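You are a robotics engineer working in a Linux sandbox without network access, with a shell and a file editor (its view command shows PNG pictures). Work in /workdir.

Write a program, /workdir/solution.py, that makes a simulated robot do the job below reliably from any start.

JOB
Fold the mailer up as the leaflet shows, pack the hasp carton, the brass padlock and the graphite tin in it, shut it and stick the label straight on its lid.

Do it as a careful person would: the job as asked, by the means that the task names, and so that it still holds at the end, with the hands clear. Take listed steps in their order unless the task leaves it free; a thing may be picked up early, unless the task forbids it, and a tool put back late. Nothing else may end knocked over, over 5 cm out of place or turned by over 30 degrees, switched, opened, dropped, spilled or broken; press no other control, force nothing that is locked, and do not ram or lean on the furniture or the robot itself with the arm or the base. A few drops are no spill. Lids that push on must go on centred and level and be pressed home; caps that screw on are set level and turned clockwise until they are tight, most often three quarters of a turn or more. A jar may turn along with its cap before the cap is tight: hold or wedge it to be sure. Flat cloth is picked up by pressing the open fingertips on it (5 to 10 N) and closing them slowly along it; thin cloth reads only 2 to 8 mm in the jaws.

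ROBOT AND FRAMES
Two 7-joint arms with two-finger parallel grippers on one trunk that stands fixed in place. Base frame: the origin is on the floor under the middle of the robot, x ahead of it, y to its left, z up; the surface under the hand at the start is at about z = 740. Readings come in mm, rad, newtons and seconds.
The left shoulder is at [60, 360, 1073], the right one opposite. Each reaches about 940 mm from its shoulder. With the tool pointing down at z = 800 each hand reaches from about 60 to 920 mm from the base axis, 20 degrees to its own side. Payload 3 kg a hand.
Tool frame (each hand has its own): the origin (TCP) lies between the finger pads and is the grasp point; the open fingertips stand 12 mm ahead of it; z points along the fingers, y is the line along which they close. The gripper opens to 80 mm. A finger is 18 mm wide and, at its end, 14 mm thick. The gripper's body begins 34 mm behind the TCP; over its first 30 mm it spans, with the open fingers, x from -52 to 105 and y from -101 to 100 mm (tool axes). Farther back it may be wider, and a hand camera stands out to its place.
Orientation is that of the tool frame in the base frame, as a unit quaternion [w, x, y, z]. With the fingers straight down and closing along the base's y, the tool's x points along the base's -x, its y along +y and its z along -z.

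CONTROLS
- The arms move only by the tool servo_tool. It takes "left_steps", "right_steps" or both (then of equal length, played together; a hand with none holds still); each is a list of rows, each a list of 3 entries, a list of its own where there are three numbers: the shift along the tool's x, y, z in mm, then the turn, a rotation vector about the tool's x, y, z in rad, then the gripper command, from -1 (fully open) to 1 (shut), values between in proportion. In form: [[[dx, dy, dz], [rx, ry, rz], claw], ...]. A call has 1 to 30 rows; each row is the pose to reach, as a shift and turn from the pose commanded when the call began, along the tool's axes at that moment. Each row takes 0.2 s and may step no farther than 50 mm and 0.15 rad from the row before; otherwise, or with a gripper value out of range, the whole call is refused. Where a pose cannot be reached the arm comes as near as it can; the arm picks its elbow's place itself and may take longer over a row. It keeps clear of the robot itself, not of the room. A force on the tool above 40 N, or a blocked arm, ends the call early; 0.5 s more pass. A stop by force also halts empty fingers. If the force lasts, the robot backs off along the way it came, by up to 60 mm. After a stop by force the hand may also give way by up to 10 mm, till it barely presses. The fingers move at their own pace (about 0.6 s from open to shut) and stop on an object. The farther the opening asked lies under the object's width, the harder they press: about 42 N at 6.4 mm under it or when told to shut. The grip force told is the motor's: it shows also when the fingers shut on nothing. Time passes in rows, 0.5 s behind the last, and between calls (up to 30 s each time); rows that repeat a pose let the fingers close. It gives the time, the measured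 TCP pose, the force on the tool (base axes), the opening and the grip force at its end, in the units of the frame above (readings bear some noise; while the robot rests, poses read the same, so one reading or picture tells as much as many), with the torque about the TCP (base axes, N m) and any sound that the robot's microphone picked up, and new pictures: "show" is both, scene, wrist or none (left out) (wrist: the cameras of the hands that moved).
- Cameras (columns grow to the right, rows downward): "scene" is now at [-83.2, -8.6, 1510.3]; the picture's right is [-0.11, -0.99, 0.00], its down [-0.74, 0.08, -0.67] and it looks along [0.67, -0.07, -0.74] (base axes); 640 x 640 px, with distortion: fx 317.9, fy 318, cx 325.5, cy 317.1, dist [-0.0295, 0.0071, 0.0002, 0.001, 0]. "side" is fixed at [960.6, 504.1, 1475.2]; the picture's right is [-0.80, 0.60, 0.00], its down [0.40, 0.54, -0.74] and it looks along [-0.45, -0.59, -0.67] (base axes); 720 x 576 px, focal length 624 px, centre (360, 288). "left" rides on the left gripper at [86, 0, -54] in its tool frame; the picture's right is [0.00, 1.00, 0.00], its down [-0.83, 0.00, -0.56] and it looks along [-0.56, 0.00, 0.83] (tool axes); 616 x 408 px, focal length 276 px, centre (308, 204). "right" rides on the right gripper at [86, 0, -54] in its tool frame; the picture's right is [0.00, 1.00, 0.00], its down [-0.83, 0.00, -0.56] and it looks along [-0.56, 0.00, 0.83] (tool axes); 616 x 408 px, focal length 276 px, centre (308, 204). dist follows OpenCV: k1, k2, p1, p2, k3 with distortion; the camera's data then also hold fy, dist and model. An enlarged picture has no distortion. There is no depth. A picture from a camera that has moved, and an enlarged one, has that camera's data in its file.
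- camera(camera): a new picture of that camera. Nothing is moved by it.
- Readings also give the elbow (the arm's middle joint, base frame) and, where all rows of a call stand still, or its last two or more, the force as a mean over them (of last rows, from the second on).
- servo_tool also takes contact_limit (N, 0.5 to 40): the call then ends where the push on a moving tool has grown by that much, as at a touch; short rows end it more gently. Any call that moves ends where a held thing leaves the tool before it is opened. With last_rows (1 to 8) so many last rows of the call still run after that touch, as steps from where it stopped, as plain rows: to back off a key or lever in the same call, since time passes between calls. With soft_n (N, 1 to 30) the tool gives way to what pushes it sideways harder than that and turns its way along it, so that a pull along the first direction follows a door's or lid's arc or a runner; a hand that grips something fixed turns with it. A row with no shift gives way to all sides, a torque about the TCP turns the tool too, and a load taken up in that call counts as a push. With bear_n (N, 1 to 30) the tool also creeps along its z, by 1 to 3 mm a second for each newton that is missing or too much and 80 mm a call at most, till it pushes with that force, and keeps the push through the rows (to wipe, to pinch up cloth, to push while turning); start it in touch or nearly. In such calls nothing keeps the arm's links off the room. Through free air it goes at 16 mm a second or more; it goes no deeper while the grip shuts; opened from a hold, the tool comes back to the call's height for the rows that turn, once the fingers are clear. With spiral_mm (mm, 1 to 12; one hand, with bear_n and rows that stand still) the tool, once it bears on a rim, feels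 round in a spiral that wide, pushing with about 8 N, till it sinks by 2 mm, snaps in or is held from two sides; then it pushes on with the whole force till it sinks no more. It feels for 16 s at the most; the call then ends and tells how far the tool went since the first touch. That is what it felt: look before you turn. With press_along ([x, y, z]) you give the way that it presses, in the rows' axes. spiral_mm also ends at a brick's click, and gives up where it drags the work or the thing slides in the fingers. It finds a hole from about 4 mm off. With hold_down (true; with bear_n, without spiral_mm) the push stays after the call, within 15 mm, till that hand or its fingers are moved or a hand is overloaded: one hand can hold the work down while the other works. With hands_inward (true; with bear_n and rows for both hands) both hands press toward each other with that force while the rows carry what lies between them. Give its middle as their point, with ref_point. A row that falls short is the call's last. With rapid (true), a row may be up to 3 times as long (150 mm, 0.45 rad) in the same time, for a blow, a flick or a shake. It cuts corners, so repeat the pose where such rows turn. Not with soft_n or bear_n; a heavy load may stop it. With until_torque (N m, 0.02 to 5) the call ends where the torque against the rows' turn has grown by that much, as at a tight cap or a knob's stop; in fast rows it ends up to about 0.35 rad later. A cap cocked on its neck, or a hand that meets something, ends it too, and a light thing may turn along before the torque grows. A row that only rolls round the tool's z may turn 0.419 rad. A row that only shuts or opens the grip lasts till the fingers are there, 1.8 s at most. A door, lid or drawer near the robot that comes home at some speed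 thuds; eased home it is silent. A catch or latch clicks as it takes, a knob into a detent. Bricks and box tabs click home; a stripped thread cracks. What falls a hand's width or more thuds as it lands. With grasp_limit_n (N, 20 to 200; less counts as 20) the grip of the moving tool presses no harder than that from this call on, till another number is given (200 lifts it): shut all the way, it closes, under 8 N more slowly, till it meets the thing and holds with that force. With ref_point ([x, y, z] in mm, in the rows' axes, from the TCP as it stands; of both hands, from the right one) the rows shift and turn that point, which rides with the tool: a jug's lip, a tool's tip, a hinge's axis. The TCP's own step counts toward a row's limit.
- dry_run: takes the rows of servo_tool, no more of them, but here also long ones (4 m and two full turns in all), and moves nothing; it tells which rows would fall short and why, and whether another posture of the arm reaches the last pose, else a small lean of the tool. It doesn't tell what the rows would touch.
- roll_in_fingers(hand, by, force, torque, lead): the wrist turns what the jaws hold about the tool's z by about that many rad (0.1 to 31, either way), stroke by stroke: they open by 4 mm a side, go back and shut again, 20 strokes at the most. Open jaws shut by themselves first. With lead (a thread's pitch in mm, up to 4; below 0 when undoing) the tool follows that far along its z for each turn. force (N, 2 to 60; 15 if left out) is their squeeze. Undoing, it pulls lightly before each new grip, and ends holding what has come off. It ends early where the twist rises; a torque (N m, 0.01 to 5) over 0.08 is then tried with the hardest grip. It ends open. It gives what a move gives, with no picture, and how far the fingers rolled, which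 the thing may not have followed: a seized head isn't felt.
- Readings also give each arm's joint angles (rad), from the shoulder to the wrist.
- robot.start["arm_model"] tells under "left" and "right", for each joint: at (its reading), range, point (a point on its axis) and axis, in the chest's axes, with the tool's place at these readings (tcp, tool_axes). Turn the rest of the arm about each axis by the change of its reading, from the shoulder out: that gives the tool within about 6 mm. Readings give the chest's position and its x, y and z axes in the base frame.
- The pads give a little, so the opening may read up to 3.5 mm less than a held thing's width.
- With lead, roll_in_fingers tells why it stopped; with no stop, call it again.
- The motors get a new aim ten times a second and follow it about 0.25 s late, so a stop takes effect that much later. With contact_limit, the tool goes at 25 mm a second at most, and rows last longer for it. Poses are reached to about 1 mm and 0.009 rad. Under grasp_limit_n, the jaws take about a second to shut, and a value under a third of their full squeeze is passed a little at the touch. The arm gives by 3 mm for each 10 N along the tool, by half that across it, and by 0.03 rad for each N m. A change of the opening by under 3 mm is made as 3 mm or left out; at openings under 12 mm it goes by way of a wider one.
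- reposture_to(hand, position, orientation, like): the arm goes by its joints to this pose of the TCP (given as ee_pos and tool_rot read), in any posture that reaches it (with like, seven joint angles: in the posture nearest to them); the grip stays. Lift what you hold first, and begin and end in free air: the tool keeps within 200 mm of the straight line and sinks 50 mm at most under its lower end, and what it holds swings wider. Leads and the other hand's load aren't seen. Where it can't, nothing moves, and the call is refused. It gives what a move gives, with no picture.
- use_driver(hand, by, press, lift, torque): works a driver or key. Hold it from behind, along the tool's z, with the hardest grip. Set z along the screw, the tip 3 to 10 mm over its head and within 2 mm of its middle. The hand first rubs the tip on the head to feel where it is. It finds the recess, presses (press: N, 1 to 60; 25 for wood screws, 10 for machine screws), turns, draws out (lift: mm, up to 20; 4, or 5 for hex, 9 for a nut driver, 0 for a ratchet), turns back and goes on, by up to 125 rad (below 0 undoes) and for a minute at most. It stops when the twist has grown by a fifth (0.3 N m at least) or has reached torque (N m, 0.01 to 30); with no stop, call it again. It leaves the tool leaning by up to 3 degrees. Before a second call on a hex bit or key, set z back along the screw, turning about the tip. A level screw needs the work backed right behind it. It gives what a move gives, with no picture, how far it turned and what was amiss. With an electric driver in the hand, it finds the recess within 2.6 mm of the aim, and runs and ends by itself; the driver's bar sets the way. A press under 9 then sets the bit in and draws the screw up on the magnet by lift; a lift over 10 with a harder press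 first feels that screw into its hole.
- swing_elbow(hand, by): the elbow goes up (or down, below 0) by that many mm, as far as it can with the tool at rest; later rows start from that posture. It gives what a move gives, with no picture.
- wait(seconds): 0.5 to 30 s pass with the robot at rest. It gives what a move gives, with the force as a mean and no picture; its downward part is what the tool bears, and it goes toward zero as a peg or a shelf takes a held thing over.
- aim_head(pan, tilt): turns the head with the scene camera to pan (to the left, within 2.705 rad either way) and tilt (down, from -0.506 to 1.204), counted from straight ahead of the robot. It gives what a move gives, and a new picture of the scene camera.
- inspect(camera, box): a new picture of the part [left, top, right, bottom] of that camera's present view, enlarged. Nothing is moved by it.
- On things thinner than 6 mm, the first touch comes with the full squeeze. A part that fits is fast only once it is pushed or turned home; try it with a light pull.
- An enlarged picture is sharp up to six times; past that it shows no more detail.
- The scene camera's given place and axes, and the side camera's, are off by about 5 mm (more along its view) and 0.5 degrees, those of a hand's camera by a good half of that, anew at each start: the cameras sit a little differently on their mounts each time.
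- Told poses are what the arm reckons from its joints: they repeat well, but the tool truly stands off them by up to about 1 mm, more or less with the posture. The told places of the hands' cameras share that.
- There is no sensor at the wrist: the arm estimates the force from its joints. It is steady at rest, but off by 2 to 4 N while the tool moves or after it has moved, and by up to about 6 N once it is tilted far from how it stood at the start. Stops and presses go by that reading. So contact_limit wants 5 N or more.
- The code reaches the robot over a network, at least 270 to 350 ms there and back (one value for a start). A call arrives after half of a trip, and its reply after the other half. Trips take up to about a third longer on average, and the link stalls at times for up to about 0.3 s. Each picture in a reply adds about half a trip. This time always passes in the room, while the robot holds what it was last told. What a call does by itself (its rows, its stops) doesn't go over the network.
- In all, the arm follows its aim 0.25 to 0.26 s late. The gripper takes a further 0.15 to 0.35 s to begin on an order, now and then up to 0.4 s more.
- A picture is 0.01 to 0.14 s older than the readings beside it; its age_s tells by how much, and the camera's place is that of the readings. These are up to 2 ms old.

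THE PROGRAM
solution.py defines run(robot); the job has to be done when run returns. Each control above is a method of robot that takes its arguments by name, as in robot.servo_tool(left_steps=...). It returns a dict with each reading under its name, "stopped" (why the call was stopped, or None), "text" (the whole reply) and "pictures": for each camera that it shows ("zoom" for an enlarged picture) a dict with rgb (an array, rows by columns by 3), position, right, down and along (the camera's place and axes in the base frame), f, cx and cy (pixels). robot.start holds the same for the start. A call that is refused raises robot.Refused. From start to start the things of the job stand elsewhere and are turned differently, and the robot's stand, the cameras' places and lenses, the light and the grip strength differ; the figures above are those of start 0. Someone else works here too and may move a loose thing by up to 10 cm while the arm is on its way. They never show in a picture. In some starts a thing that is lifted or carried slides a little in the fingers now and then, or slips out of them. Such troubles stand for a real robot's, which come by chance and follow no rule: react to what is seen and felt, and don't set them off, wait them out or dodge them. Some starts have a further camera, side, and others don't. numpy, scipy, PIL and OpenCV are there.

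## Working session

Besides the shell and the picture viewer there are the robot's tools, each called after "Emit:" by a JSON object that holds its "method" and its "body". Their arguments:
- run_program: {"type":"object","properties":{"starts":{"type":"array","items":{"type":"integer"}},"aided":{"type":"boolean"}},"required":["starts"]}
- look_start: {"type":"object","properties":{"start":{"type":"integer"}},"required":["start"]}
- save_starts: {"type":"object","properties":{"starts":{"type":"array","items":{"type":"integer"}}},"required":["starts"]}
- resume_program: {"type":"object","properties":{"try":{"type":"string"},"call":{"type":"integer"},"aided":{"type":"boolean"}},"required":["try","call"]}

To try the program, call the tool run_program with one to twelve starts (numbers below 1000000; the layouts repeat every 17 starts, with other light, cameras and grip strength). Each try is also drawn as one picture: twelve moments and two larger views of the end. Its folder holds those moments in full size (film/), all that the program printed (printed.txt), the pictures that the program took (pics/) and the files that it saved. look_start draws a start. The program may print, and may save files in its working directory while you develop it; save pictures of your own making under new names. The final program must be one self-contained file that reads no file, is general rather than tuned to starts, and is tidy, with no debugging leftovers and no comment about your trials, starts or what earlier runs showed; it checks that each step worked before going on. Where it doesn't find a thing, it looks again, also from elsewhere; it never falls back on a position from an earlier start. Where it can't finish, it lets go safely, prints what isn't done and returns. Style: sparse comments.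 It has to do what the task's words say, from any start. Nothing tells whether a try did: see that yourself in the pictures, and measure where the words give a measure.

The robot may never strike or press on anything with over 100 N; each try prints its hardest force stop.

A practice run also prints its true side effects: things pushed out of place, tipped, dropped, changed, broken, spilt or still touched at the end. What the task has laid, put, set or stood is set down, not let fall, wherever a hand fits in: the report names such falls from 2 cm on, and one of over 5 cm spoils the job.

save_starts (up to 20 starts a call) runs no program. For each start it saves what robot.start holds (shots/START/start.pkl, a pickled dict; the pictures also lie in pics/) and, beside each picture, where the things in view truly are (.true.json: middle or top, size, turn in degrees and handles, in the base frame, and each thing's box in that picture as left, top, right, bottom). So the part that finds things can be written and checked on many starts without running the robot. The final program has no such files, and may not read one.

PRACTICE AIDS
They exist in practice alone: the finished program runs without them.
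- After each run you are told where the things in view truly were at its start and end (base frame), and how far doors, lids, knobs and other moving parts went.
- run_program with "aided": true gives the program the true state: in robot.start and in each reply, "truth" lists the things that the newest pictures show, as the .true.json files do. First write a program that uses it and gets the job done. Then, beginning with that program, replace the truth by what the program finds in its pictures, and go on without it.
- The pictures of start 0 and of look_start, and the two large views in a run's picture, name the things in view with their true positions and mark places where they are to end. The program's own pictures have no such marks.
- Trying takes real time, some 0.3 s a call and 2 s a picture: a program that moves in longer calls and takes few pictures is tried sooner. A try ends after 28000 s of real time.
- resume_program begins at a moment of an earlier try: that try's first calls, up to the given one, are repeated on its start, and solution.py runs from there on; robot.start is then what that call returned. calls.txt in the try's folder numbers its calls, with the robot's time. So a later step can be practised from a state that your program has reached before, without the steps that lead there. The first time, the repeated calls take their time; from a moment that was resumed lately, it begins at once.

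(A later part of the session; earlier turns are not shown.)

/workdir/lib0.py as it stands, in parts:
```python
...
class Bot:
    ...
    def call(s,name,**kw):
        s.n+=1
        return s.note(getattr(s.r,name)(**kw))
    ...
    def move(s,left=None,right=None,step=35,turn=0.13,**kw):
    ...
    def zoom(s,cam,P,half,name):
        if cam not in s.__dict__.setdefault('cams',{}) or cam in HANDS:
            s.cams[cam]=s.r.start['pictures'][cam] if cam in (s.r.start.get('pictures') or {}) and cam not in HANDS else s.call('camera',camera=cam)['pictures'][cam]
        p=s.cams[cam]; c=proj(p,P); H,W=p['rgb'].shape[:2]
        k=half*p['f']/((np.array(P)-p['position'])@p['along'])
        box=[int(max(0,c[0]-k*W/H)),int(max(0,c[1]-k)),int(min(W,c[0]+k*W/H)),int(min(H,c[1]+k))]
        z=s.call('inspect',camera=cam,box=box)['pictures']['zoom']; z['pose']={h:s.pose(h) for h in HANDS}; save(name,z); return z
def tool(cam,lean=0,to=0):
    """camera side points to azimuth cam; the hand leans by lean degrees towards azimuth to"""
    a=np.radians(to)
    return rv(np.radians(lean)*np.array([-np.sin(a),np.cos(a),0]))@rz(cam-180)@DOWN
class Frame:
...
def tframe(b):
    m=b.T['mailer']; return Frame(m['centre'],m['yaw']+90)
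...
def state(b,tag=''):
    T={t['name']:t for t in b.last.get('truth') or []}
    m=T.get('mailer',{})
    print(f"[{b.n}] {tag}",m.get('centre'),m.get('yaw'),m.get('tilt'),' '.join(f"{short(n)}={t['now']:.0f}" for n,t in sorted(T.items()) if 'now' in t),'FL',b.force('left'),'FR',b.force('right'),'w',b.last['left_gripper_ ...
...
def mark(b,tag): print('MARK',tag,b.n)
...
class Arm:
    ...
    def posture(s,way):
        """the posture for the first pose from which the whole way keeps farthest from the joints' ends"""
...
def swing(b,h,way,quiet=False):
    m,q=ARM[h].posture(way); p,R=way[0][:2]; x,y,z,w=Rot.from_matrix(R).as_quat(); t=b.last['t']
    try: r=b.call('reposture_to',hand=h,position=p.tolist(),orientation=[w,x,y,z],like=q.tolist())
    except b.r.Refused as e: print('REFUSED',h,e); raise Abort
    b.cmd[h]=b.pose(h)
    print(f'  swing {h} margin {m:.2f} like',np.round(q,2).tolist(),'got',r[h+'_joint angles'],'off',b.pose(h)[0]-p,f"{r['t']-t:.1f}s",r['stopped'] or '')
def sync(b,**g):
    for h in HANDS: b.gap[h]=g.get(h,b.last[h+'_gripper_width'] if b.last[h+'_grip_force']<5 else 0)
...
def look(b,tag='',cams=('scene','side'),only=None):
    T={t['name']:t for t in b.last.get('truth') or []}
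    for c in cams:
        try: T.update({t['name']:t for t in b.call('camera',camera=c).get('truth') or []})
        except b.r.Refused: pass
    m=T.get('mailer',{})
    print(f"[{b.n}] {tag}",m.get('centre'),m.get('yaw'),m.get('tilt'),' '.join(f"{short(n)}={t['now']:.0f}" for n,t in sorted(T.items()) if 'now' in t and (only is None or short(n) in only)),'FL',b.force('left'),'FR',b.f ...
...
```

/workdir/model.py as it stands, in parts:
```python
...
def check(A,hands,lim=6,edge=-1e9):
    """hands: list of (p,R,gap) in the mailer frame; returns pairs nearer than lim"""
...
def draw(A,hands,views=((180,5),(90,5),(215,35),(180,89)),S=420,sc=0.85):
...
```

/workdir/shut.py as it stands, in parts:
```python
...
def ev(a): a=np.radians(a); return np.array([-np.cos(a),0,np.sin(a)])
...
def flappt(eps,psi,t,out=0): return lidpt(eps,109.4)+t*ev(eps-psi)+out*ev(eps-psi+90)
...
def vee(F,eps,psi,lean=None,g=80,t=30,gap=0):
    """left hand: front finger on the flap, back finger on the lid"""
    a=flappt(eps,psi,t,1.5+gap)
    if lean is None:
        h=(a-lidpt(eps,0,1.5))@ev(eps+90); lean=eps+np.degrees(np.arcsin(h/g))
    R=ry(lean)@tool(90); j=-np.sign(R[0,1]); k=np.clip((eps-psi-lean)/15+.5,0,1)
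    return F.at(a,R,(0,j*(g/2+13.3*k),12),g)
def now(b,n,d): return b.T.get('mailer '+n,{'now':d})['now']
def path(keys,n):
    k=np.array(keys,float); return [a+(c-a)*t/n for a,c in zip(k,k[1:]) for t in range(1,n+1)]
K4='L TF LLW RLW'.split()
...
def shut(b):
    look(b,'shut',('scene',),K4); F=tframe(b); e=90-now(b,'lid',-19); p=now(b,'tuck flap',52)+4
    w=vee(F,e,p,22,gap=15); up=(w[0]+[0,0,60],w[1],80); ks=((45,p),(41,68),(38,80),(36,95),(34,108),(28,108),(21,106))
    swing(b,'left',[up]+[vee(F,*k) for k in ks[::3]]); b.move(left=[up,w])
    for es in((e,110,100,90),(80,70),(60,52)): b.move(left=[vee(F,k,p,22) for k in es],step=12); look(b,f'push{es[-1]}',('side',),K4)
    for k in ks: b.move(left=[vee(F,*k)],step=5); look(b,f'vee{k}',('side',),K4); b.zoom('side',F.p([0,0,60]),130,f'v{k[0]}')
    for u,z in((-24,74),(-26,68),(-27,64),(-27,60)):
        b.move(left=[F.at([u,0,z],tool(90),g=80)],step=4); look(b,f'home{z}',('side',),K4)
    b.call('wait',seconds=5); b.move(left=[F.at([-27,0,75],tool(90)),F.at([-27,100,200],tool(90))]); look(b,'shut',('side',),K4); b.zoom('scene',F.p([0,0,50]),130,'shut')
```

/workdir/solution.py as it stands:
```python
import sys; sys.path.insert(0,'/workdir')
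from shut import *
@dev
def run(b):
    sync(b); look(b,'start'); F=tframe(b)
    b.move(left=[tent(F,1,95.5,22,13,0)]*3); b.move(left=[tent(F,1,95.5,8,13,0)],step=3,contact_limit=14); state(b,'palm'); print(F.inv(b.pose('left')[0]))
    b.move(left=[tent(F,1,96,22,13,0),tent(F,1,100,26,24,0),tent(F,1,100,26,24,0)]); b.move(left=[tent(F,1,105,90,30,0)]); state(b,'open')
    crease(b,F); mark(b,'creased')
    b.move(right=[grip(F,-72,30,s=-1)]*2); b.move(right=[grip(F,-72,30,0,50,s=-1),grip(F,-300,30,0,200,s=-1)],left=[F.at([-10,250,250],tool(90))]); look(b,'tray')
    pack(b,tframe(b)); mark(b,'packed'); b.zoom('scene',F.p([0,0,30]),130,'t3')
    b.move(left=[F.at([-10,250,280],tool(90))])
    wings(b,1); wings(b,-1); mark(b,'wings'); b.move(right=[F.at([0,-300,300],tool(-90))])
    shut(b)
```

View /workdir/tmp/a.png

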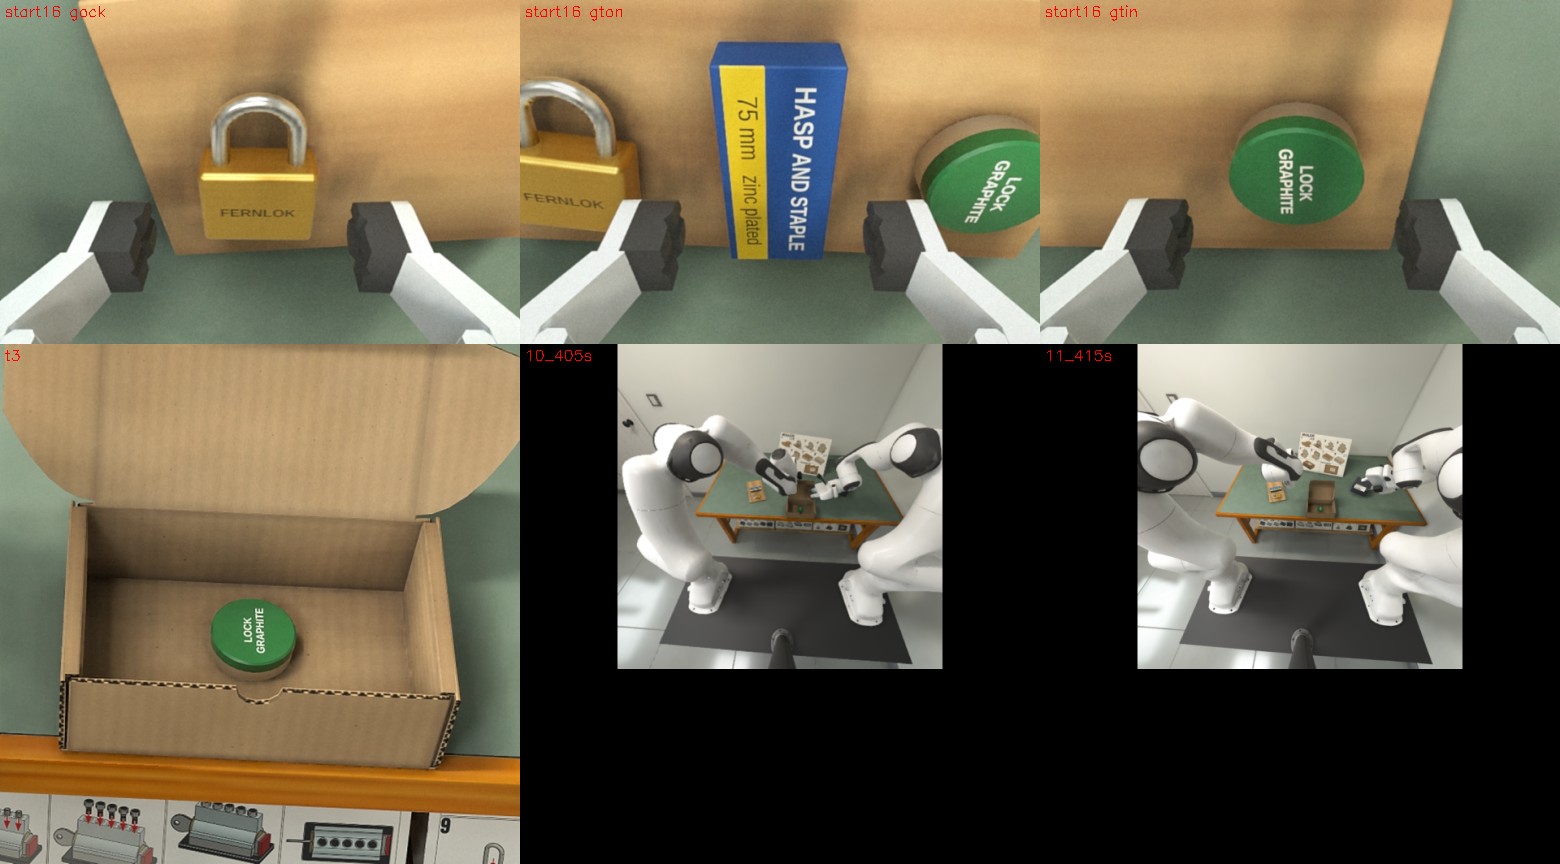

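```bash
cd /workdir
cat >> shut.py <<'E'
def pack(b,F):
    via=F.at([-10,250,130],tool(135))
    for name,w,u,v,roll in(('hasp carton',36,2,-47,14),('brass padlock',40,-8,45,-14),('graphite tin',44,8,-3,0)):
        for tr in range(3):
            b.move(left=[via[:2]+(w+16,)]); look(b,'via',('scene',),'')
            t=b.T[name]; c=np.array(t['centre']); ax=t['yaw']+(90 if 'carton' in name else 0)
            if 'tin' in name: ax=b.T['order board']['yaw']+90
            if 'lock' in name: c=c-rz(t['yaw'])@[0,13,0]
            R=tool((ax+90)%180); top=c+[0,0,6]
            b.move(left=[(top+[0,0,90],R),(top+[0,0,25],R)])
            b.move(left=[(top,R)],step=15); b.move(left=[(top,R,0)],grasp_limit_n=20 if 'carton' in name else 40); print(name,b.last['left_gripper_width'],b.last['left_grip_force'])
            b.move(left=[(top+[0,0,25],R),(top+[0,0,90],R)]); print(b.last['left_gripper_width'])
            if b.last['left_gripper_width']>w-5: break
        put=lambda dz,g:F.at([u,v,(22.5 if roll==0 else 18.5)+dz],rx(-roll)@tool(180),(0,0,6),g)
        b.move(left=[via,put(90,0),put(20,0),put(8,0),put(0,0)]); state(b,'put'); print(b.last['left_gripper_width'])
        b.move(left=[put(0,w+4)]*2); b.move(left=[put(90,w+4)]); look(b,'left it',('scene',),''); print(F.inv(b.T[name]['centre']),b.T[name]['yaw'],b.T[name]['tilt'])
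        F=tframe(b)
    b.move(left=[via],grasp_limit_n=200)
E
sed -i "s/b.move(right=\[F.at(\[0,-300,300\],tool(-90))\])/b.move(right=[(F.p([40,-280,260]),None)])/" solution.py
```

```text
(no output)
```

Emit:
{"method": "resume_program", "body": {"try": "046_start16", "call": 110, "aided": true}}

```text
start 16: the program ran to its end; ended at 418 s after 89 calls; force stops 0; side effects: none; picture: runs/049_start16/film.png
truly, at the start (base frame, mm): mailer middle [541.0, -78.0, 741.0], turned -81.0 degrees; hasp carton middle [680.0, 253.0, 757.0], turned -69.0 degrees; mailer inside top [545.0, -78.0, 743.0], turned -81.0 degrees; brass padlock middle [613.0, 232.0, 757.0], turned 12.0 degrees; graphite tin middle [749.0, 275.0, 757.0], turned -72.0 degrees; label middle [675.0, -374.0, 816.0], turned -122.0 degrees; mailer right back ear middle [641.0, -179.0, 741.0], turned to 0.0 degrees (shut 90.0, open 0.0); mailer right lid wing middle [725.0, -155.0, 741.0], turned to 0.0 degrees (shut 90.0, open 0.0); mailer right wall top middle [564.0, -231.0, 741.0], turned to 0.0 degrees (shut 90.0, open 0.0); mailer right outer wall middle [559.0, -199.0, 741.0], turned to -0.0 degrees (shut 90.0, open 0.0); mailer right inner wall middle [569.0, -263.0, 741.0], turned to 0.0 degrees (shut 90.0, open 0.0); mailer back wall middle [625.0, -65.0, 741.0], turned to -0.0 degrees (shut 90.0, open 0.0); label feeder middle [725.0, -405.0, 777.0], turned -122.0 degrees; order board middle [680.0, 253.0, 744.0], turned -72.0 degrees; mailer lid middle [708.0, -53.0, 741.0], turned to -0.0 degrees (shut 90.0, open 0.0); mailer right front ear middle [475.0, -204.0, 741.0], turned to -0.0 degrees (shut 90.0, open 0.0)
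truly, at the end (base frame, mm): mailer middle [498.0, -83.0, 741.0], turned -90.0 degrees; hasp carton middle [501.0, -131.0, 751.0], turned 1.0 degrees; mailer inside top [502.0, -83.0, 743.0], turned -90.0 degrees; brass padlock middle [477.0, -37.0, 751.0], turned 89.0 degrees; graphite tin middle [506.0, -85.0, 751.0], turned 0.0 degrees; label middle [675.0, -374.0, 816.0], turned -122.0 degrees; mailer left lid wing middle [559.0, -1.0, 859.0], turned to 89.5 degrees (shut 90.0, open 0.0); mailer tuck flap middle [592.0, -83.0, 922.0], turned to 48.2 degrees (shut 90.0, open 0.0); mailer left wall top middle [498.0, 7.0, 800.0], turned to 86.1 degrees (shut 90.0, open 0.0); mailer lid middle [578.0, -83.0, 849.0], turned to -25.7 degrees (shut 90.0, open 0.0); mailer left outer wall middle [498.0, 11.0, 771.0], turned to 89.5 degrees (shut 90.0, open 0.0); mailer right lid wing middle [559.0, -166.0, 859.0], turned to 88.1 degrees (shut 90.0, open 0.0); mailer left inner wall middle [498.0, 3.0, 771.0], turned to 93.2 degrees (shut 90.0, open 0.0); mailer left front ear middle [467.0, 7.0, 769.0], turned to 89.5 degrees (shut 90.0, open 0.0); mailer back wall middle [554.0, -83.0, 771.0], turned to 90.1 degrees (shut 90.0, open 0.0); mailer right wall top middle [498.0, -173.0, 800.0], turned to 88.9 degrees (shut 90.0, open 0.0)
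truly, parts that move: mailer right back ear turns from 90 (shut) to 0 (open) degrees: 0 at the start, 0 to 0 on the way, 0 at the end; mailer right lid wing turns from 90 (shut) to 0 (open) degrees: 0 at the start, 0 to 153.4 on the way, 88.1 at the end; mailer right wall top turns from 90 (shut) to 0 (open) degrees: 0 at the start, 0 to 88.9 on the way, 88.9 at the end; mailer right outer wall turns from 90 (shut) to 0 (open) degrees: -0 at the start, -0 to 89.5 on the way, 89.5 at the end; mailer right inner wall turns from 90 (shut) to 0 (open) degrees: 0 at the start, 0 to 90.4 on the way, 90.4 at the end; mailer back wall turns from 90 (shut) to 0 (open) degrees: -0 at the start, -0 to 90.4 on the way, 90.1 at the end; mailer lid turns from 90 (shut) to 0 (open) degrees: -0 at the start, -56 to -0 on the way, -25.7 at the end; mailer right front ear turns from 90 (shut) to 0 (open) degrees: -0 at the start, -0 to 89.5 on the way, 89.5 at the end
```

```bash
cd /workdir; ./lg | sed -E 's/ (BW|FW|[LR](BE|FE|IW|OW|WT))=[0-9]+//g' | cut -c1-170 | grep -v -e swing -e sweep | tail -n +12 | tail -70
```

```text
[22] via [498, -85, 741] -90 0 FL [-0.2 -0.2 -0.2] FR [ 0. 0.4 -0.2] w 51.8 29.7
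hasp carton 35.6 16.7
35.6
[27] put [498, -85, 741] -90 0 L=-27 FL [ 1.5 0.7 -0.8] FR [-1.2 -0.3 -0.7] w 35.6 29.7 t311
35.6
[30] left it [498, -85, 741] -90 0 FL [ 1.4 -0.5 -0.6] FR [-1. -0.6 -0.3] w 40.6 29.7
[ 3. -48. 11.] 1 0
[32] via [498, -85, 741] -90 0 FL [ 1. 0.4 -1.3] FR [-1.9 -0.4 0.4] w 56.4 29.7
brass padlock 39.6 43
39.6
[37] put [498, -85, 741] -90 0 L=-27 FL [ 0.7 2.6 -1.6] FR [ 0. 0.2 -0.6] w 39.6 29.7 t328
39.6
[40] left it [498, -83, 741] -90 0 FL [ 0.4 1. -1.2] FR [-0.7 0.2 -0.2] w 43.6 29.7
[-21. 48. 11.] 89 0
[42] via [498, -83, 741] -90 0 FL [ 1.6 0.7 -0.5] FR [-0.7 -0.5 0. ] w 59.7 29.7
graphite tin 42.6 42.8
42.6
[47] put [498, -83, 741] -90 0 L=-27 FL [-0.8 -0.8 5.1] FR [-0.5 1.1 -1.7] w 42.6 29.7 t347
42.6
[50] left it [498, -83, 741] -90 0 FL [ 0.3 -1.5 -0.4] FR [-1.1 0.5 0. ] w 47.5 29.7
[ 8. -2. 11.] 0 0
MARK packed 51
[55] wing [498, -83, 741] -90 0 TF=50 FL [ 0.6 -0.8 -0.2] FR [ 0. -0.6 -0.7] w 47.5 29.7
[59] flap held [498, -83, 741] -90 0 L=-27 TF=50 FL [ 2.1 -0.6 0.8] FR [-0.5 1.4 0.8] w 59.7 2.6 t368
[70] done [498, -83, 741] -90 0 LLW=90 L=-26 TF=49 FL [ 2.2 -2.3 0. ] FR [-0.4 -0.3 -0.4] w 59.7 39.9
[71] wing [498, -83, 741] -90 0 LLW=90 L=-26 TF=49 FL [ 2.2 -2.3 0. ] FR [-0.4 -0.3 -0.4] w 59.7 39.9
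[75] flap held [498, -83, 742] -90 0 LLW=90 L=-26 TF=48 FL [ 0.3 -1.5 0.9] FR [ 0.6 -1.6 0.1] w 2.6 59.7 t398
[86] done [498, -83, 741] -90 0 LLW=90 L=-26 RLW=88 TF=48 FL [ 0.2 -0.4 0.4] FR [ 1.3 -0.2 1. ] w 39.9 59.7
MARK wings 86
[88] shut [498, -83, 741] -90 0 LLW=90 L=-26 RLW=88 TF=48 FL [-0.4 -0.2 0.2] FR [ 1.2 -0.5 0.4] w 39.9 59.7
REFUSED left it found no way there; nothing moved
[89] ABORT [498, -83, 741] -90 0 LLW=90 L=-26 RLW=88 TF=48 FL [-0.4 -0.2 0.2] FR [ 1.2 -0.5 0.4] w 39.9 59.7 t417
total calls: 198 417.0 s camera
```

```bash
cd /workdir
ls tmp | head -80; grep -l label runs/*/log.txt | head; ls runs/00[2-9]*/*.png | head -60
```

```text
a.png
b.png
blank_raw.png
c1.py
ear.py
ear2.py
hand.py
lay.py
m0.png
m1.png
o1
o2
rect.py
t1.py
t2.py
t3.py
t4.py
t5.py
t6.py
t7.py
top.py
runs/047_start16/log.txt
runs/002_start0/blank.png
runs/002_start0/film.png
runs/002_start0/leaf.png
runs/002_start0/scene.png
runs/002_start0/w0.png
runs/002_start0/w1.png
runs/002_start0/w1z.png
runs/002_start0/wz0.png
runs/002_start0/wz1.png
runs/002_start0/wz2.png
runs/002_start0/wz3.png
runs/002_start0/wz4.png
runs/003_start0/film.png
runs/003_start0/leaf.png
runs/003_start0/scene.png
runs/003_start0/w0.png
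runs/003_start0/wz0.png
runs/003_start0/wz1.png
runs/003_start0/wz2.png
runs/003_start0/wz3.png
runs/003_start0/wz4.png
runs/003_start0/wz5.png
runs/003_start0/wz6.png
runs/003_start1/film.png
runs/003_start1/leaf.png
runs/003_start1/scene.png
runs/003_start2/film.png
runs/003_start2/leaf.png
runs/003_start2/scene.png
runs/003_start3/film.png
runs/003_start3/leaf.png
runs/003_start3/scene.png
runs/003_start4/film.png
runs/003_start4/leaf.png
runs/003_start4/scene.png
runs/003_start5/film.png
runs/003_start5/leaf.png
runs/003_start5/scene.png
runs/004_start3/film.png
runs/004_start3/fing.png
runs/004_start3/scenez.png
runs/004_start3/side.png
runs/004_start3/sidez.png
runs/004_start3/w0.png
runs/004_start3/wz0.png
runs/004_start3/wz1.png
runs/004_start3/wz2.png
runs/004_start3/wz3.png
runs/004_start3/wz4.png
runs/004_start3/wz5.png
runs/004_start3/wz6.png
runs/004_start3/wz7.png
runs/004_start3/wz8.png
runs/005_start0/f0.png
runs/005_start0/f1.png
runs/005_start0/f2.png
runs/005_start0/film.png
runs/005_start0/h0.png
runs/005_start0/h1.png
runs/005_start0/h2.png
```

```bash
cd /workdir && python3 - <<'E'
s=open('shut.py').read()
s=s.replace("swing(b,'left',[up]+[vee(F,*k) for k in ks[::3]]); b.move(left=[up,w])","b.move(left=[up,w])").replace("w=vee(F,e,p,22,gap=15); up=(w[0]+[0,0,60],w[1],80)","w=vee(F,e,p,8,gap=12); up=(w[0]+[0,0,40],w[1],80)").replace("[vee(F,k,p,22) for k in es]","[vee(F,k,p,np.interp(k,[60,110],[22,8])) for k in es]")
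open('shut.py','w').write(s)
E
cat > solution.py <<'E'
import sys; sys.path.insert(0,'/workdir')
from shut import *
@dev
def run(b):
    sync(b); b.move(right=[(np.array([540,-400,1020.]),None)]); look(b,'start'); shut(b); mark(b,'shut')
E
```

```text
(no output)
```

Emit:
{"method": "resume_program", "body": {"try": "049_start16", "call": 196, "aided": true}}

```text
start 16: the program ran to its end; ended at 460 s after 45 calls; force stops 0; side effects: none; picture: runs/050_start16/film.png
truly, at the start (base frame, mm): mailer middle [541.0, -78.0, 741.0], turned -81.0 degrees; hasp carton middle [680.0, 253.0, 757.0], turned -69.0 degrees; mailer inside top [545.0, -78.0, 743.0], turned -81.0 degrees; brass padlock middle [613.0, 232.0, 757.0], turned 12.0 degrees; graphite tin middle [749.0, 275.0, 757.0], turned -72.0 degrees; label middle [675.0, -374.0, 816.0], turned -122.0 degrees; mailer right back ear middle [641.0, -179.0, 741.0], turned to 0.0 degrees (shut 90.0, open 0.0); mailer right lid wing middle [725.0, -155.0, 741.0], turned to 0.0 degrees (shut 90.0, open 0.0); mailer right wall top middle [564.0, -231.0, 741.0], turned to 0.0 degrees (shut 90.0, open 0.0); mailer right outer wall middle [559.0, -199.0, 741.0], turned to -0.0 degrees (shut 90.0, open 0.0); mailer right inner wall middle [569.0, -263.0, 741.0], turned to 0.0 degrees (shut 90.0, open 0.0); mailer back wall middle [625.0, -65.0, 741.0], turned to -0.0 degrees (shut 90.0, open 0.0); label feeder middle [725.0, -405.0, 777.0], turned -122.0 degrees; order board middle [680.0, 253.0, 744.0], turned -72.0 degrees; mailer lid middle [708.0, -53.0, 741.0], turned to -0.0 degrees (shut 90.0, open 0.0); mailer right front ear middle [475.0, -204.0, 741.0], turned to -0.0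 degrees (shut 90.0, open 0.0)
truly, at the end (base frame, mm): mailer middle [506.0, -83.0, 741.0], turned -90.0 degrees; hasp carton middle [506.0, -130.0, 751.0], turned 1.0 degrees; mailer inside top [510.0, -83.0, 743.0], turned -90.0 degrees; brass padlock middle [482.0, -36.0, 751.0], turned 91.0 degrees; graphite tin middle [512.0, -84.0, 751.0], turned 0.0 degrees; label middle [675.0, -374.0, 816.0], turned -122.0 degrees; mailer tuck flap middle [447.0, -83.0, 859.0], turned to 45.8 degrees (shut 90.0, open 0.0); mailer left lid wing middle [503.0, -1.0, 815.0], turned to 89.6 degrees (shut 90.0, open 0.0); mailer left wall top middle [506.0, 7.0, 800.0], turned to 86.1 degrees (shut 90.0, open 0.0); mailer lid middle [516.0, -83.0, 832.0], turned to 52.9 degrees (shut 90.0, open 0.0); mailer left front ear middle [474.0, 7.0, 769.0], turned to 89.5 degrees (shut 90.0, open 0.0); mailer left inner wall middle [506.0, 4.0, 771.0], turned to 93.2 degrees (shut 90.0, open 0.0); mailer left outer wall middle [506.0, 11.0, 771.0], turned to 89.5 degrees (shut 90.0, open 0.0); mailer front wall middle [449.0, -83.0, 770.0], turned to 90.4 degrees (shut 90.0, open 0.0); mailer back wall middle [561.0, -83.0, 771.0], turned to 91.3 degrees (shut 90.0, open 0.0); mailer right lid wing middle [503.0, -165.0, 815.0], turned to 88.4 degrees (shut 90.0, open 0.0)
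truly, parts that move: mailer right back ear turns from 90 (shut) to 0 (open) degrees: 0 at the start, 0 to 0 on the way, 0 at the end; mailer right lid wing turns from 90 (shut) to 0 (open) degrees: 0 at the start, 0 to 154 on the way, 88.4 at the end; mailer right wall top turns from 90 (shut) to 0 (open) degrees: 0 at the start, 0 to 88.9 on the way, 88.8 at the end; mailer right outer wall turns from 90 (shut) to 0 (open) degrees: -0 at the start, -0 to 89.5 on the way, 89.5 at the end; mailer right inner wall turns from 90 (shut) to 0 (open) degrees: 0 at the start, 0 to 90.4 on the way, 90.4 at the end; mailer back wall turns from 90 (shut) to 0 (open) degrees: -0 at the start, -0 to 91.3 on the way, 91.3 at the end; mailer lid turns from 90 (shut) to 0 (open) degrees: -0 at the start, -56 to 86.1 on the way, 52.9 at the end; mailer right front ear turns from 90 (shut) to 0 (open) degrees: -0 at the start, -0 to -0 on the way, -0 at the end
```

```bash
cd /workdir; ./lg | sed -E 's/ (BW|FW|[LR](BE|FE|IW|OW|WT))=[0-9]+//g' | cut -c1-170 | tail -70; ./mont 3 480 'v*.png' shut.png
```

```text
[3] start [497, -83, 741] -90 0 LLW=90 L=-26 RLW=88 TF=49 FL [ 0.7 -0.9 0.8] FR [2.7 0.3 0. ] w 39.9 59.7
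[4] shut [497, -83, 741] -90 0 LLW=90 L=-26 RLW=88 TF=49 FL [ 0.7 -0.9 0.8] FR [2.7 0.3 0. ] w 39.9 59.7
[7] push90 [497, -83, 741] -90 0 LLW=90 L=-1 RLW=88 TF=55 FL [ 3. -0.2 -0.7] FR [ 1.6 -1.3 0.5] w 79.9 59.7
[9] push70 [497, -83, 741] -90 0 LLW=90 L=18 RLW=88 TF=55 FL [1.7 0.2 1.6] FR [1.5 0.5 0.2] w 79.9 59.7
[11] push52 [497, -83, 741] -90 0 LLW=90 L=35 RLW=88 TF=58 FL [ 2.8 -1.9 2.6] FR [ 1.2 -1.1 0.4] w 79.9 59.7
[13] vee(45, 53) [497, -83, 741] -90 0 LLW=90 L=42 RLW=88 TF=57 FL [ 2.9 -1. 3.6] FR [ 0.6 -0.9 0.7] w 79.9 59.7
[16] vee(41, 68) [497, -83, 741] -90 0 LLW=90 L=47 RLW=88 TF=68 FL [1.2 0.9 1.9] FR [ 0.3 -0.5 0.4] w 79.9 59.7
[19] vee(38, 80) [497, -84, 741] -90 0 LLW=90 L=51 RLW=88 TF=77 FL [-0.6 -1.8 1.8] FR [ 0.4 -1.2 1.1] w 79.9 59.7
[22] vee(36, 95) [502, -83, 741] -90 0 LLW=90 L=55 RLW=88 TF=83 FL [-2.3 -0.6 7.3] FR [1.2 0. 0.8] w 79.9 59.7
[25] vee(34, 108) [504, -84, 741] -90 0 LLW=90 L=58 RLW=88 TF=89 FL [-2.7 -2.8 8.2] FR [ 0.9 -0.1 0.6] w 79.9 59.7
[28] vee(28, 108) [507, -84, 741] -90 0 LLW=90 L=66 RLW=88 TF=84 FL [ 0.8 -0.2 4.8] FR [0.6 0.1 0.2] w 79.9 59.7
[31] vee(21, 106) [509, -83, 741] -90 0 LLW=90 L=73 RLW=88 TF=75 FL [ 0.2 -1.1 3.3] FR [0.6 0.1 0.4] w 79.9 59.7
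[34] home74 [506, -83, 741] -90 0 LLW=90 L=73 RLW=88 TF=51 FL [2.6 0.6 1.8] FR [0.7 0.1 0.4] w 79.9 59.7
[36] home68 [506, -83, 741] -90 0 LLW=90 L=79 RLW=89 TF=50 FL [ 2. -0.4 3.3] FR [0.5 0.2 0.4] w 79.9 59.7
[38] home64 [506, -83, 741] -90 0 LLW=90 L=84 RLW=89 TF=50 FL [2.2 0.9 3. ] FR [0.7 0.2 0.3] w 79.9 59.7
[40] home60 [506, -83, 741] -90 0 LLW=90 L=86 RLW=89 TF=46 FL [0.8 3.8 7.9] FR [0.8 0.1 0.4] w 79.9 59.7
[43] shut [506, -83, 741] -90 0 LLW=90 L=53 TF=46 FL [0. 0. 0.2] FR [ 1.3 0.3 -1. ] w 79.9 59.7
MARK shut 45
total calls: 241 459.6 s inspect
```

View /workdir/tmp/a.png

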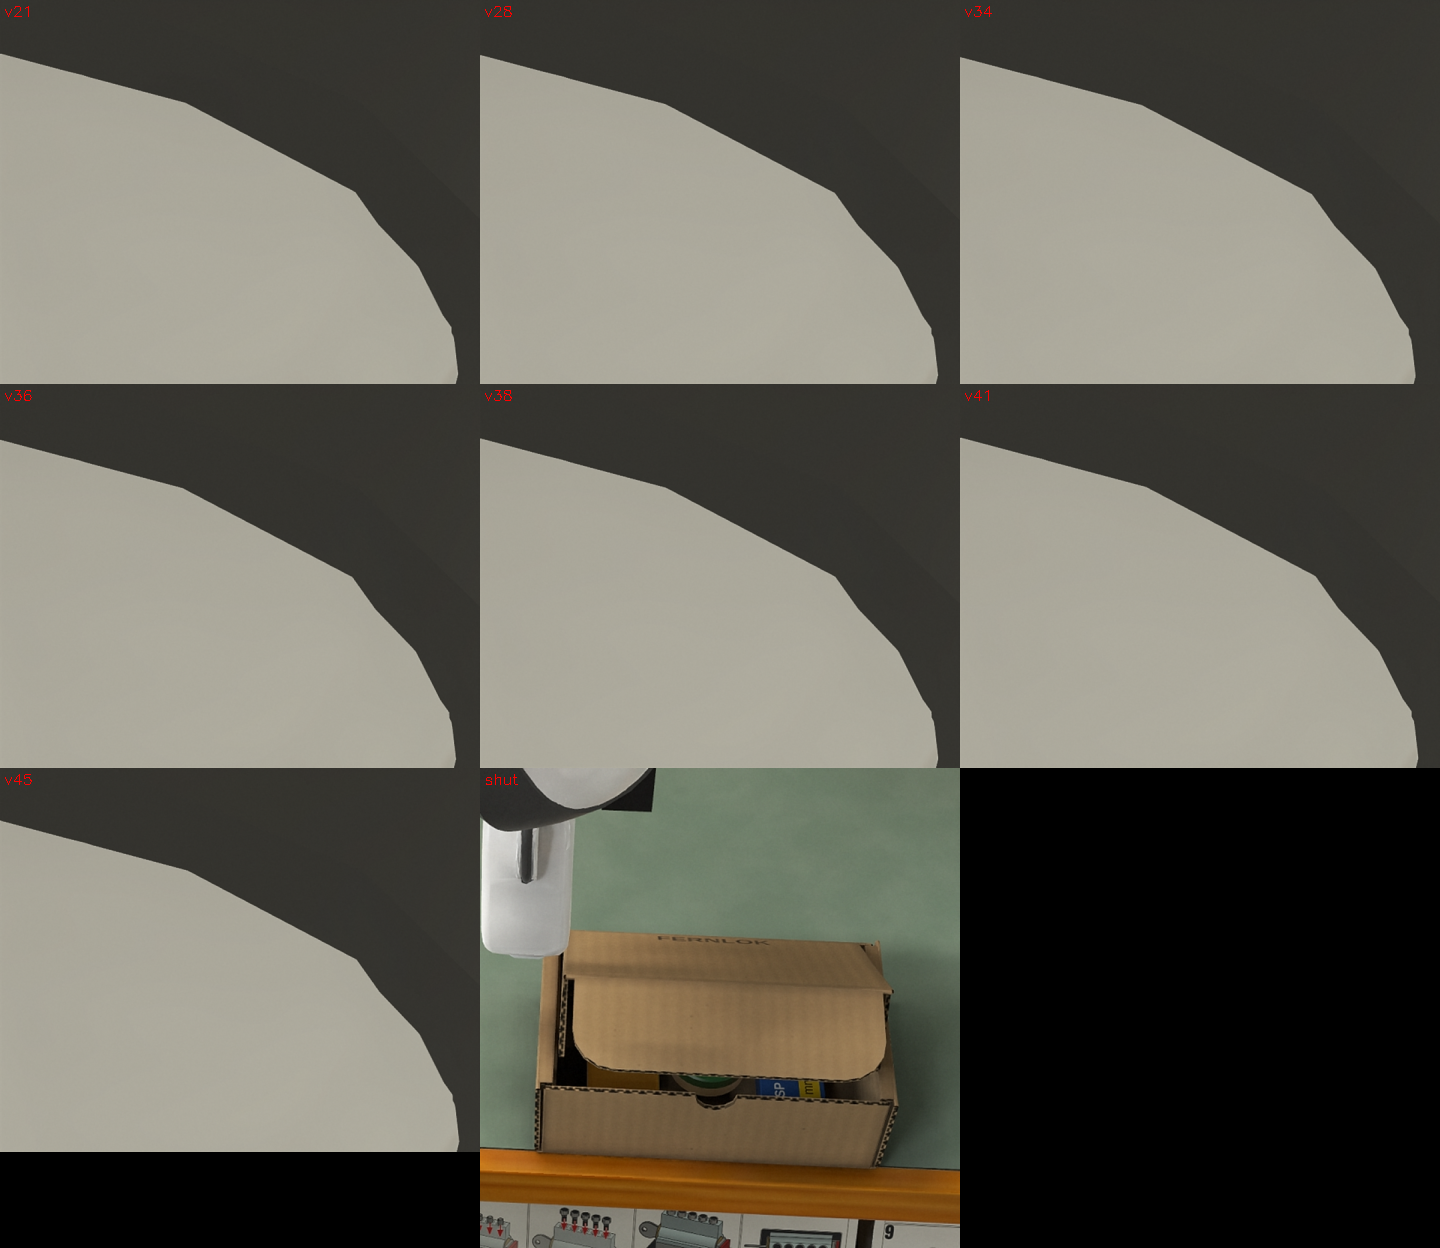

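```bash
cd /workdir
cat >> shut.py <<'E'
def tuck(F,eps,psi,t=30,gap=0,g=60):
    """both fingertips on the outer face of the flap, closing line along the crease"""
    lean=np.interp(eps-psi,[-20,10,60],[0,10,8]); R=ry(lean)@tool(180); n=R.T@-ev(eps-psi+90)
    tips=np.array([(8.7,0,9),(5.7,0,12),(-5.7,0,12),(-8.7,0,9)]); w=np.exp(tips@n*1.5)
    return F.at(flappt(eps,psi,t,1.5+gap),R,w@tips/w.sum(),g)
def backstop(F,du=0,dz=0,lean=45,cam=180): return F.at([58.5+du,0,30+dz],tool(cam,lean,0),(5.7 if cam==0 else -5.7,0,12),40)
E
cat > tmp/c1.py <<'E'
import sys; sys.path.insert(0,'/workdir')
from shut import *; import model
F=Frame([0,0],0); F.c=np.zeros(3)
base=dict(FW=90,BW=90,**{s+n:90 for s in 'LR' for n in('FE','BE','OW','WT','IW')}); ims=[]
def ck(t,eps,psi,lw,rw,hs,d=0):
    A={**base,'L':90-eps,'TF':psi,'LLW':lw,'RLW':rw}; print(t,model.check(A,hs,4))
    if d: ims.append(model.draw(A,hs,S=340,sc=0.7))
for e in(118,100,80,60): ck(f'push{e}',e,54,88,88,[tuck(F,e,54)])
for e,p in((52,56),(45,56),(41,68),(38,80),(36,95),(34,108),(28,108),(21,106)):
    for c,l in((180,45),(0,25)): ck(f'tuck{e},{p} {c}',e,p,88,88,[tuck(F,e,p),backstop(F,0,0,l,c)],e==34)
cv2.imwrite('tmp/a.png',np.vstack(ims))
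for c in([500,-85],[363,-85],[430,-200],[430,40],[530,-200],[530,40]):
    G=Frame(c,0); o=[]
    for h in HANDS:
      for w in([tuck(G,118,54),tuck(G,45,56),tuck(G,22,105)],[backstop(G,30,60),backstop(G)],[backstop(G,30,60,25,0),backstop(G,0,0,25,0)]):
        m,q=ARM[h].posture(w); o.append(f'{m:.2f}({q[4]:.1f},{q[6]:.1f})')
    print(c,*o)
E
python3 tmp/c1.py
```

```text
push118 h0.tip+-TF:-1 h0.tip--TF:-1
push100 h0.tip+-TF:-1 h0.tip--TF:-1
push80 h0.tip+-TF:-1 h0.tip--TF:-1
push60 h0.tip+-TF:-0 h0.tip--TF:-0
tuck52,56 180 h1.tip+-BW:-7 h1.tip--BW:-7 h0.tip+-TF:-1 h0.tip--TF:-1 h1.strut+-BW:2 h1.strut--BW:2 HH dark-cam:35
tuck52,56 0 h1.tip+-BW:-8 h1.tip--BW:-8 h1.strut--BW:-4 h1.strut+-BW:-4 h1.strut+-L:-2 h1.strut--L:-2 h1.strut2+-BW:-1 h1.strut2+-L:-1 h1.strut2--BW:-1 h1.strut2--L:-1 h0.tip+-TF:-1 h0.tip--TF:-1 HH dark-link7:64
tuck45,56 180 h1.tip+-BW:-7 h1.tip--BW:-7 h0.tip+-TF:-1 h0.tip--TF:-1 h1.strut+-BW:2 h1.strut--BW:2 HH dark-cam:36
tuck45,56 0 h1.tip+-BW:-8 h1.tip--BW:-8 h1.strut--BW:-4 h1.strut+-BW:-4 h1.strut+-L:-2 h1.strut--L:-2 h1.strut2+-BW:-1 h1.strut2+-L:-1 h1.strut2--BW:-1 h1.strut2--L:-1 h0.tip+-TF:-1 h0.tip--TF:-1 HH dark-dark:67
tuck41,68 180 h1.tip+-BW:-7 h1.tip--BW:-7 h0.tip+-TF:-1 h0.tip--TF:-1 h1.strut+-BW:2 h1.strut--BW:2 HH dark-cam:33
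tuck41,68 0 h1.tip+-BW:-8 h1.tip--BW:-8 h1.strut--BW:-4 h1.strut+-BW:-4 h1.strut+-L:-2 h1.strut--L:-2 h1.strut2+-BW:-1 h1.strut2+-L:-1 h1.strut2--BW:-1 h1.strut2--L:-1 h0.tip+-TF:-1 h0.tip--TF:-1 HH dark-dark:64
tuck38,80 180 h1.tip+-BW:-7 h1.tip--BW:-7 h0.tip+-TF:-2 h0.tip--TF:-2 h1.strut+-BW:2 h1.strut--BW:2 HH dark-cam:28
tuck38,80 0 h1.tip+-BW:-8 h1.tip--BW:-8 h1.strut--BW:-4 h1.strut+-BW:-4 h1.strut+-L:-2 h1.strut--L:-2 h0.tip+-TF:-2 h0.tip--TF:-2 h1.strut2+-BW:-1 h1.strut2+-L:-1 h1.strut2--BW:-1 h1.strut2--L:-1 HH dark-dark:59
tuck36,95 180 h1.tip+-BW:-7 h1.tip--BW:-7 h0.tip+-TF:-1 h0.tip--TF:-1 h1.strut+-BW:2 h1.strut--BW:2 HH dark-cam:24
tuck36,95 0 h1.tip+-BW:-8 h1.tip--BW:-8 h1.strut--BW:-4 h1.strut+-BW:-4 h1.strut+-L:-2 h1.strut--L:-2 h1.strut2+-BW:-1 h1.strut2+-L:-1 h1.strut2--BW:-1 h1.strut2--L:-1 h0.tip+-TF:-1 h0.tip--TF:-1 HH dark-dark:51
tuck34,108 180 h1.tip+-BW:-7 h1.tip--BW:-7 h0.tip+-TF:-1 h0.tip--TF:-1 h1.strut+-BW:2 h1.strut--BW:2 h0.strut+-TF:4 h0.strut--TF:4 HH dark-cam:20
tuck34,108 0 h1.tip+-BW:-8 h1.tip--BW:-8 h1.strut--BW:-4 h1.strut+-BW:-4 h1.strut+-L:-2 h1.strut--L:-2 h1.strut2+-BW:-1 h1.strut2+-L:-1 h1.strut2--BW:-1 h1.strut2--L:-1 h0.tip+-TF:-1 h0.tip--TF:-1 h0.strut+-TF:4 h0.strut--TF:4 HH dark-dark:44
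tuck28,108 180 h1.tip+-BW:-7 h1.tip--BW:-7 h0.tip+-TF:-1 h0.tip--TF:-1 h0.strut+-TF:2 h0.strut--TF:2 h0.strut2+-TF:2 h0.strut2--TF:2 h1.strut+-BW:2 h1.strut--BW:2 h0.strut2+-L:3 h0.strut2--L:3 HH dark-cam:23
tuck28,108 0 h1.tip+-BW:-8 h1.tip--BW:-8 h1.strut--BW:-4 h1.strut+-BW:-4 h1.strut+-L:-2 h1.strut--L:-2 h1.strut2+-BW:-1 h1.strut2+-L:-1 h1.strut2--BW:-1 h1.strut2--L:-1 h0.tip+-TF:-1 h0.tip--TF:-1 h0.strut+-TF:2 h0.strut--TF:2 h0.strut2+-TF:2 h0.strut2--TF:2 h0.strut2+-L:3 h0.strut2--L:3 HH dark-dark:43
tuck21,106 180 h1.tip+-BW:-7 h1.tip--BW:-7 h0.tip+-TF:-0 h0.tip--TF:-0 h0.strut2+-TF:0 h0.strut2--TF:0 h0.strut2+-L:1 h0.strut2--L:1 h0.strut+-TF:1 h0.strut--TF:1 h1.strut+-BW:2 h1.strut--BW:2 HH dark-cam:26
tuck21,106 0 h1.tip+-BW:-8 h1.tip--BW:-8 h1.strut--BW:-4 h1.strut+-BW:-4 h1.strut+-L:-2 h1.strut--L:-2 h1.strut2+-BW:-1 h1.strut2+-L:-1 h1.strut2--BW:-1 h1.strut2--L:-1 h0.tip+-TF:-0 h0.tip--TF:-0 h0.strut2+-TF:0 h0.strut2--TF:0 h0.strut2+-L:1 h0.strut2--L:1 h0.strut+-TF:1 h0.strut--TF:1 HH dark-dark:40
[500, -85] 0.96(0.0,0.6) 0.14(0.1,0.7) 0.74(-0.0,-2.5) 0.54(-0.0,0.5) 0.77(0.1,0.4) 0.93(0.0,-2.7)
[363, -85] 0.67(-0.0,0.8) 0.84(0.2,0.7) 0.99(-0.0,-2.4) 0.22(0.1,0.5) 1.04(0.2,0.4) 0.77(0.1,-2.6)
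[430, -200] 0.93(0.0,0.8) -0.12(0.1,0.8) 0.62(-0.0,-2.3) 0.16(0.0,0.3) 1.04(0.1,0.3) 0.81(-0.0,-2.8)
[430, 40] 0.47(0.0,0.6) 0.89(0.1,0.5) 1.05(0.0,-2.6) 0.67(-0.0,0.7) 0.77(0.1,0.6) 0.97(0.0,-2.5)
[530, -200] 0.35(0.0,0.8) -1.21(0.1,0.8) -0.25(0.0,-2.4) 0.45(-0.0,0.3) 0.80(-0.0,0.3) 0.78(-0.0,-2.9)
[530, 40] 0.72(-0.0,0.5) 0.51(0.1,0.5) 0.88(0.0,-2.7) 0.91(0.1,0.6) 0.08(0.1,0.6) 0.76(0.0,-2.6)
```

```bash
cd /workdir && cat >> shut.py <<'E'
def tuck(F,eps,psi,t=30,gap=0,g=60):
    """both fingertips on the outer face of the flap, closing line along the crease"""
    lean=np.interp(eps-psi,[-80,-20,10,60],[-8,0,8,8]); R=ry(lean)@tool(180); n=R.T@-ev(eps-psi+90)
    tips=np.array([(8.7,0,9),(5.7,0,12),(-5.7,0,12),(-8.7,0,9)]); w=np.exp(tips@n*1.5)
    return F.at(flappt(eps,psi,t,1.5+gap),R,w@tips/w.sum(),g)
def backstop(F,du=0,dz=0): return F.at([58.5+du,0,35+dz],tool(180,42,0),(6,0,11.7),60)
def shut(b):
    look(b,'shut',('scene',),K4); F=tframe(b); e=90-now(b,'lid',-26); p=now(b,'tuck flap',49)+4
    w=tuck(F,e,p,gap=12); up=(w[0]+[0,0,40],w[1],60); ks=((47,58),(43,68),(40,80),(37,95),(35,108),(29,108),(22,107))
    away=backstop(F,60,90); away=(away[0]+[0,-150,0],)+away[1:]
    swing(b,'right',[away,backstop(F)])
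    b.move(left=[up,w])
    b.move(left=[tuck(F,k,p) for k in np.linspace(e,50,8)],step=12); look(b,'pushed',('scene',),K4)
    b.move(right=[backstop(F,40,30),backstop(F,10),backstop(F,3),backstop(F)]); state(b,'backstop')
    for k in ks: b.move(left=[tuck(F,*k)],step=5); look(b,f'tuck{k}',('side',),K4)
    w=tuck(F,22,107,gap=10); b.move(left=[w,(w[0]+[0,0,50],w[1])]); look(b,'let go',('side',),K4)
    b.move(right=[backstop(F,10),backstop(F,40,30),away])
    on=lambda z:F.at([-38,0,z],tool(180),g=60)
    b.move(left=[on(120),on(90)])
    for z in(80,70,64,61,59): b.move(left=[on(z)],step=4); look(b,f'home{z}',('side',),K4)
    b.call('wait',seconds=5); b.move(left=[on(75),F.at([-27,200,200],tool(180))]); look(b,'shut',('side',),K4); b.zoom('scene',F.p([0,0,50]),130,'shut')
    b.call('wait',seconds=10); look(b,'later',('side',),K4)
    c=np.array(b.T['label']['centre']); a=b.T['label']['yaw']+90
    b.move(right=[(c+rz(a)@[-60,0,100],tool(a+180))]); b.zoom('right',c,70,'lab0')
E
```

```text
(no output)
```

Emit:
{"method": "resume_program", "body": {"try": "049_start16", "call": 196, "aided": true}}

```text
start 16: the program ran to its end; ended at 424 s after 6 calls; force stops 0; side effects: none; picture: runs/051_start16/film.png
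truly, at the start (base frame, mm): mailer middle [541.0, -78.0, 741.0], turned -81.0 degrees; hasp carton middle [680.0, 253.0, 757.0], turned -69.0 degrees; mailer inside top [545.0, -78.0, 743.0], turned -81.0 degrees; brass padlock middle [613.0, 232.0, 757.0], turned 12.0 degrees; graphite tin middle [749.0, 275.0, 757.0], turned -72.0 degrees; label middle [675.0, -374.0, 816.0], turned -122.0 degrees; mailer right back ear middle [641.0, -179.0, 741.0], turned to 0.0 degrees (shut 90.0, open 0.0); mailer right lid wing middle [725.0, -155.0, 741.0], turned to 0.0 degrees (shut 90.0, open 0.0); mailer right wall top middle [564.0, -231.0, 741.0], turned to 0.0 degrees (shut 90.0, open 0.0); mailer right outer wall middle [559.0, -199.0, 741.0], turned to -0.0 degrees (shut 90.0, open 0.0); mailer right inner wall middle [569.0, -263.0, 741.0], turned to 0.0 degrees (shut 90.0, open 0.0); mailer back wall middle [625.0, -65.0, 741.0], turned to -0.0 degrees (shut 90.0, open 0.0); label feeder middle [725.0, -405.0, 777.0], turned -122.0 degrees; order board middle [680.0, 253.0, 744.0], turned -72.0 degrees; mailer lid middle [708.0, -53.0, 741.0], turned to -0.0 degrees (shut 90.0, open 0.0); mailer right front ear middle [475.0, -204.0, 741.0], turned to -0.0 degrees (shut 90.0, open 0.0)
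truly, at the end (base frame, mm): mailer middle [497.0, -83.0, 741.0], turned -90.0 degrees; hasp carton middle [500.0, -131.0, 751.0], turned 1.0 degrees; mailer inside top [501.0, -83.0, 743.0], turned -90.0 degrees; brass padlock middle [475.0, -38.0, 751.0], turned 91.0 degrees; graphite tin middle [506.0, -86.0, 751.0], turned 0.0 degrees; label middle [675.0, -374.0, 816.0], turned -122.0 degrees; mailer tuck flap middle [592.0, -83.0, 921.0], turned to 49.0 degrees (shut 90.0, open 0.0); mailer right lid wing middle [560.0, -166.0, 859.0], turned to 88.3 degrees (shut 90.0, open 0.0); mailer lid middle [578.0, -83.0, 849.0], turned to -26.3 degrees (shut 90.0, open 0.0); mailer left lid wing middle [559.0, -1.0, 859.0], turned to 89.7 degrees (shut 90.0, open 0.0); mailer right wall top middle [497.0, -174.0, 800.0], turned to 88.9 degrees (shut 90.0, open 0.0); mailer right outer wall middle [497.0, -177.0, 771.0], turned to 89.5 degrees (shut 90.0, open 0.0); mailer right inner wall middle [497.0, -170.0, 771.0], turned to 90.4 degrees (shut 90.0, open 0.0); mailer back wall middle [554.0, -83.0, 771.0], turned to 90.0 degrees (shut 90.0, open 0.0); mailer right front ear middle [466.0, -174.0, 769.0], turned to 89.5 degrees (shut 90.0, open 0.0); label feeder middle [725.0, -405.0, 777.0], turned -122.0 degrees
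truly, parts that move: mailer right back ear turns from 90 (shut) to 0 (open) degrees: 0 at the start, 0 to 0 on the way, 0 at the end; mailer right lid wing turns from 90 (shut) to 0 (open) degrees: 0 at the start, 0 to 88.3 on the way, 88.3 at the end; mailer right wall top turns from 90 (shut) to 0 (open) degrees: 0 at the start, 0 to 88.9 on the way, 88.9 at the end; mailer right outer wall turns from 90 (shut) to 0 (open) degrees: -0 at the start, -0 to 89.5 on the way, 89.5 at the end; mailer right inner wall turns from 90 (shut) to 0 (open) degrees: 0 at the start, 0 to 90.4 on the way, 90.4 at the end; mailer back wall turns from 90 (shut) to 0 (open) degrees: -0 at the start, -0 to 90 on the way, 90 at the end; mailer lid turns from 90 (shut) to 0 (open) degrees: -0 at the start, -26.3 to -0 on the way, -26.3 at the end; mailer right front ear turns from 90 (shut) to 0 (open) degrees: -0 at the start, -0 to 89.5 on the way, 89.5 at the end
```

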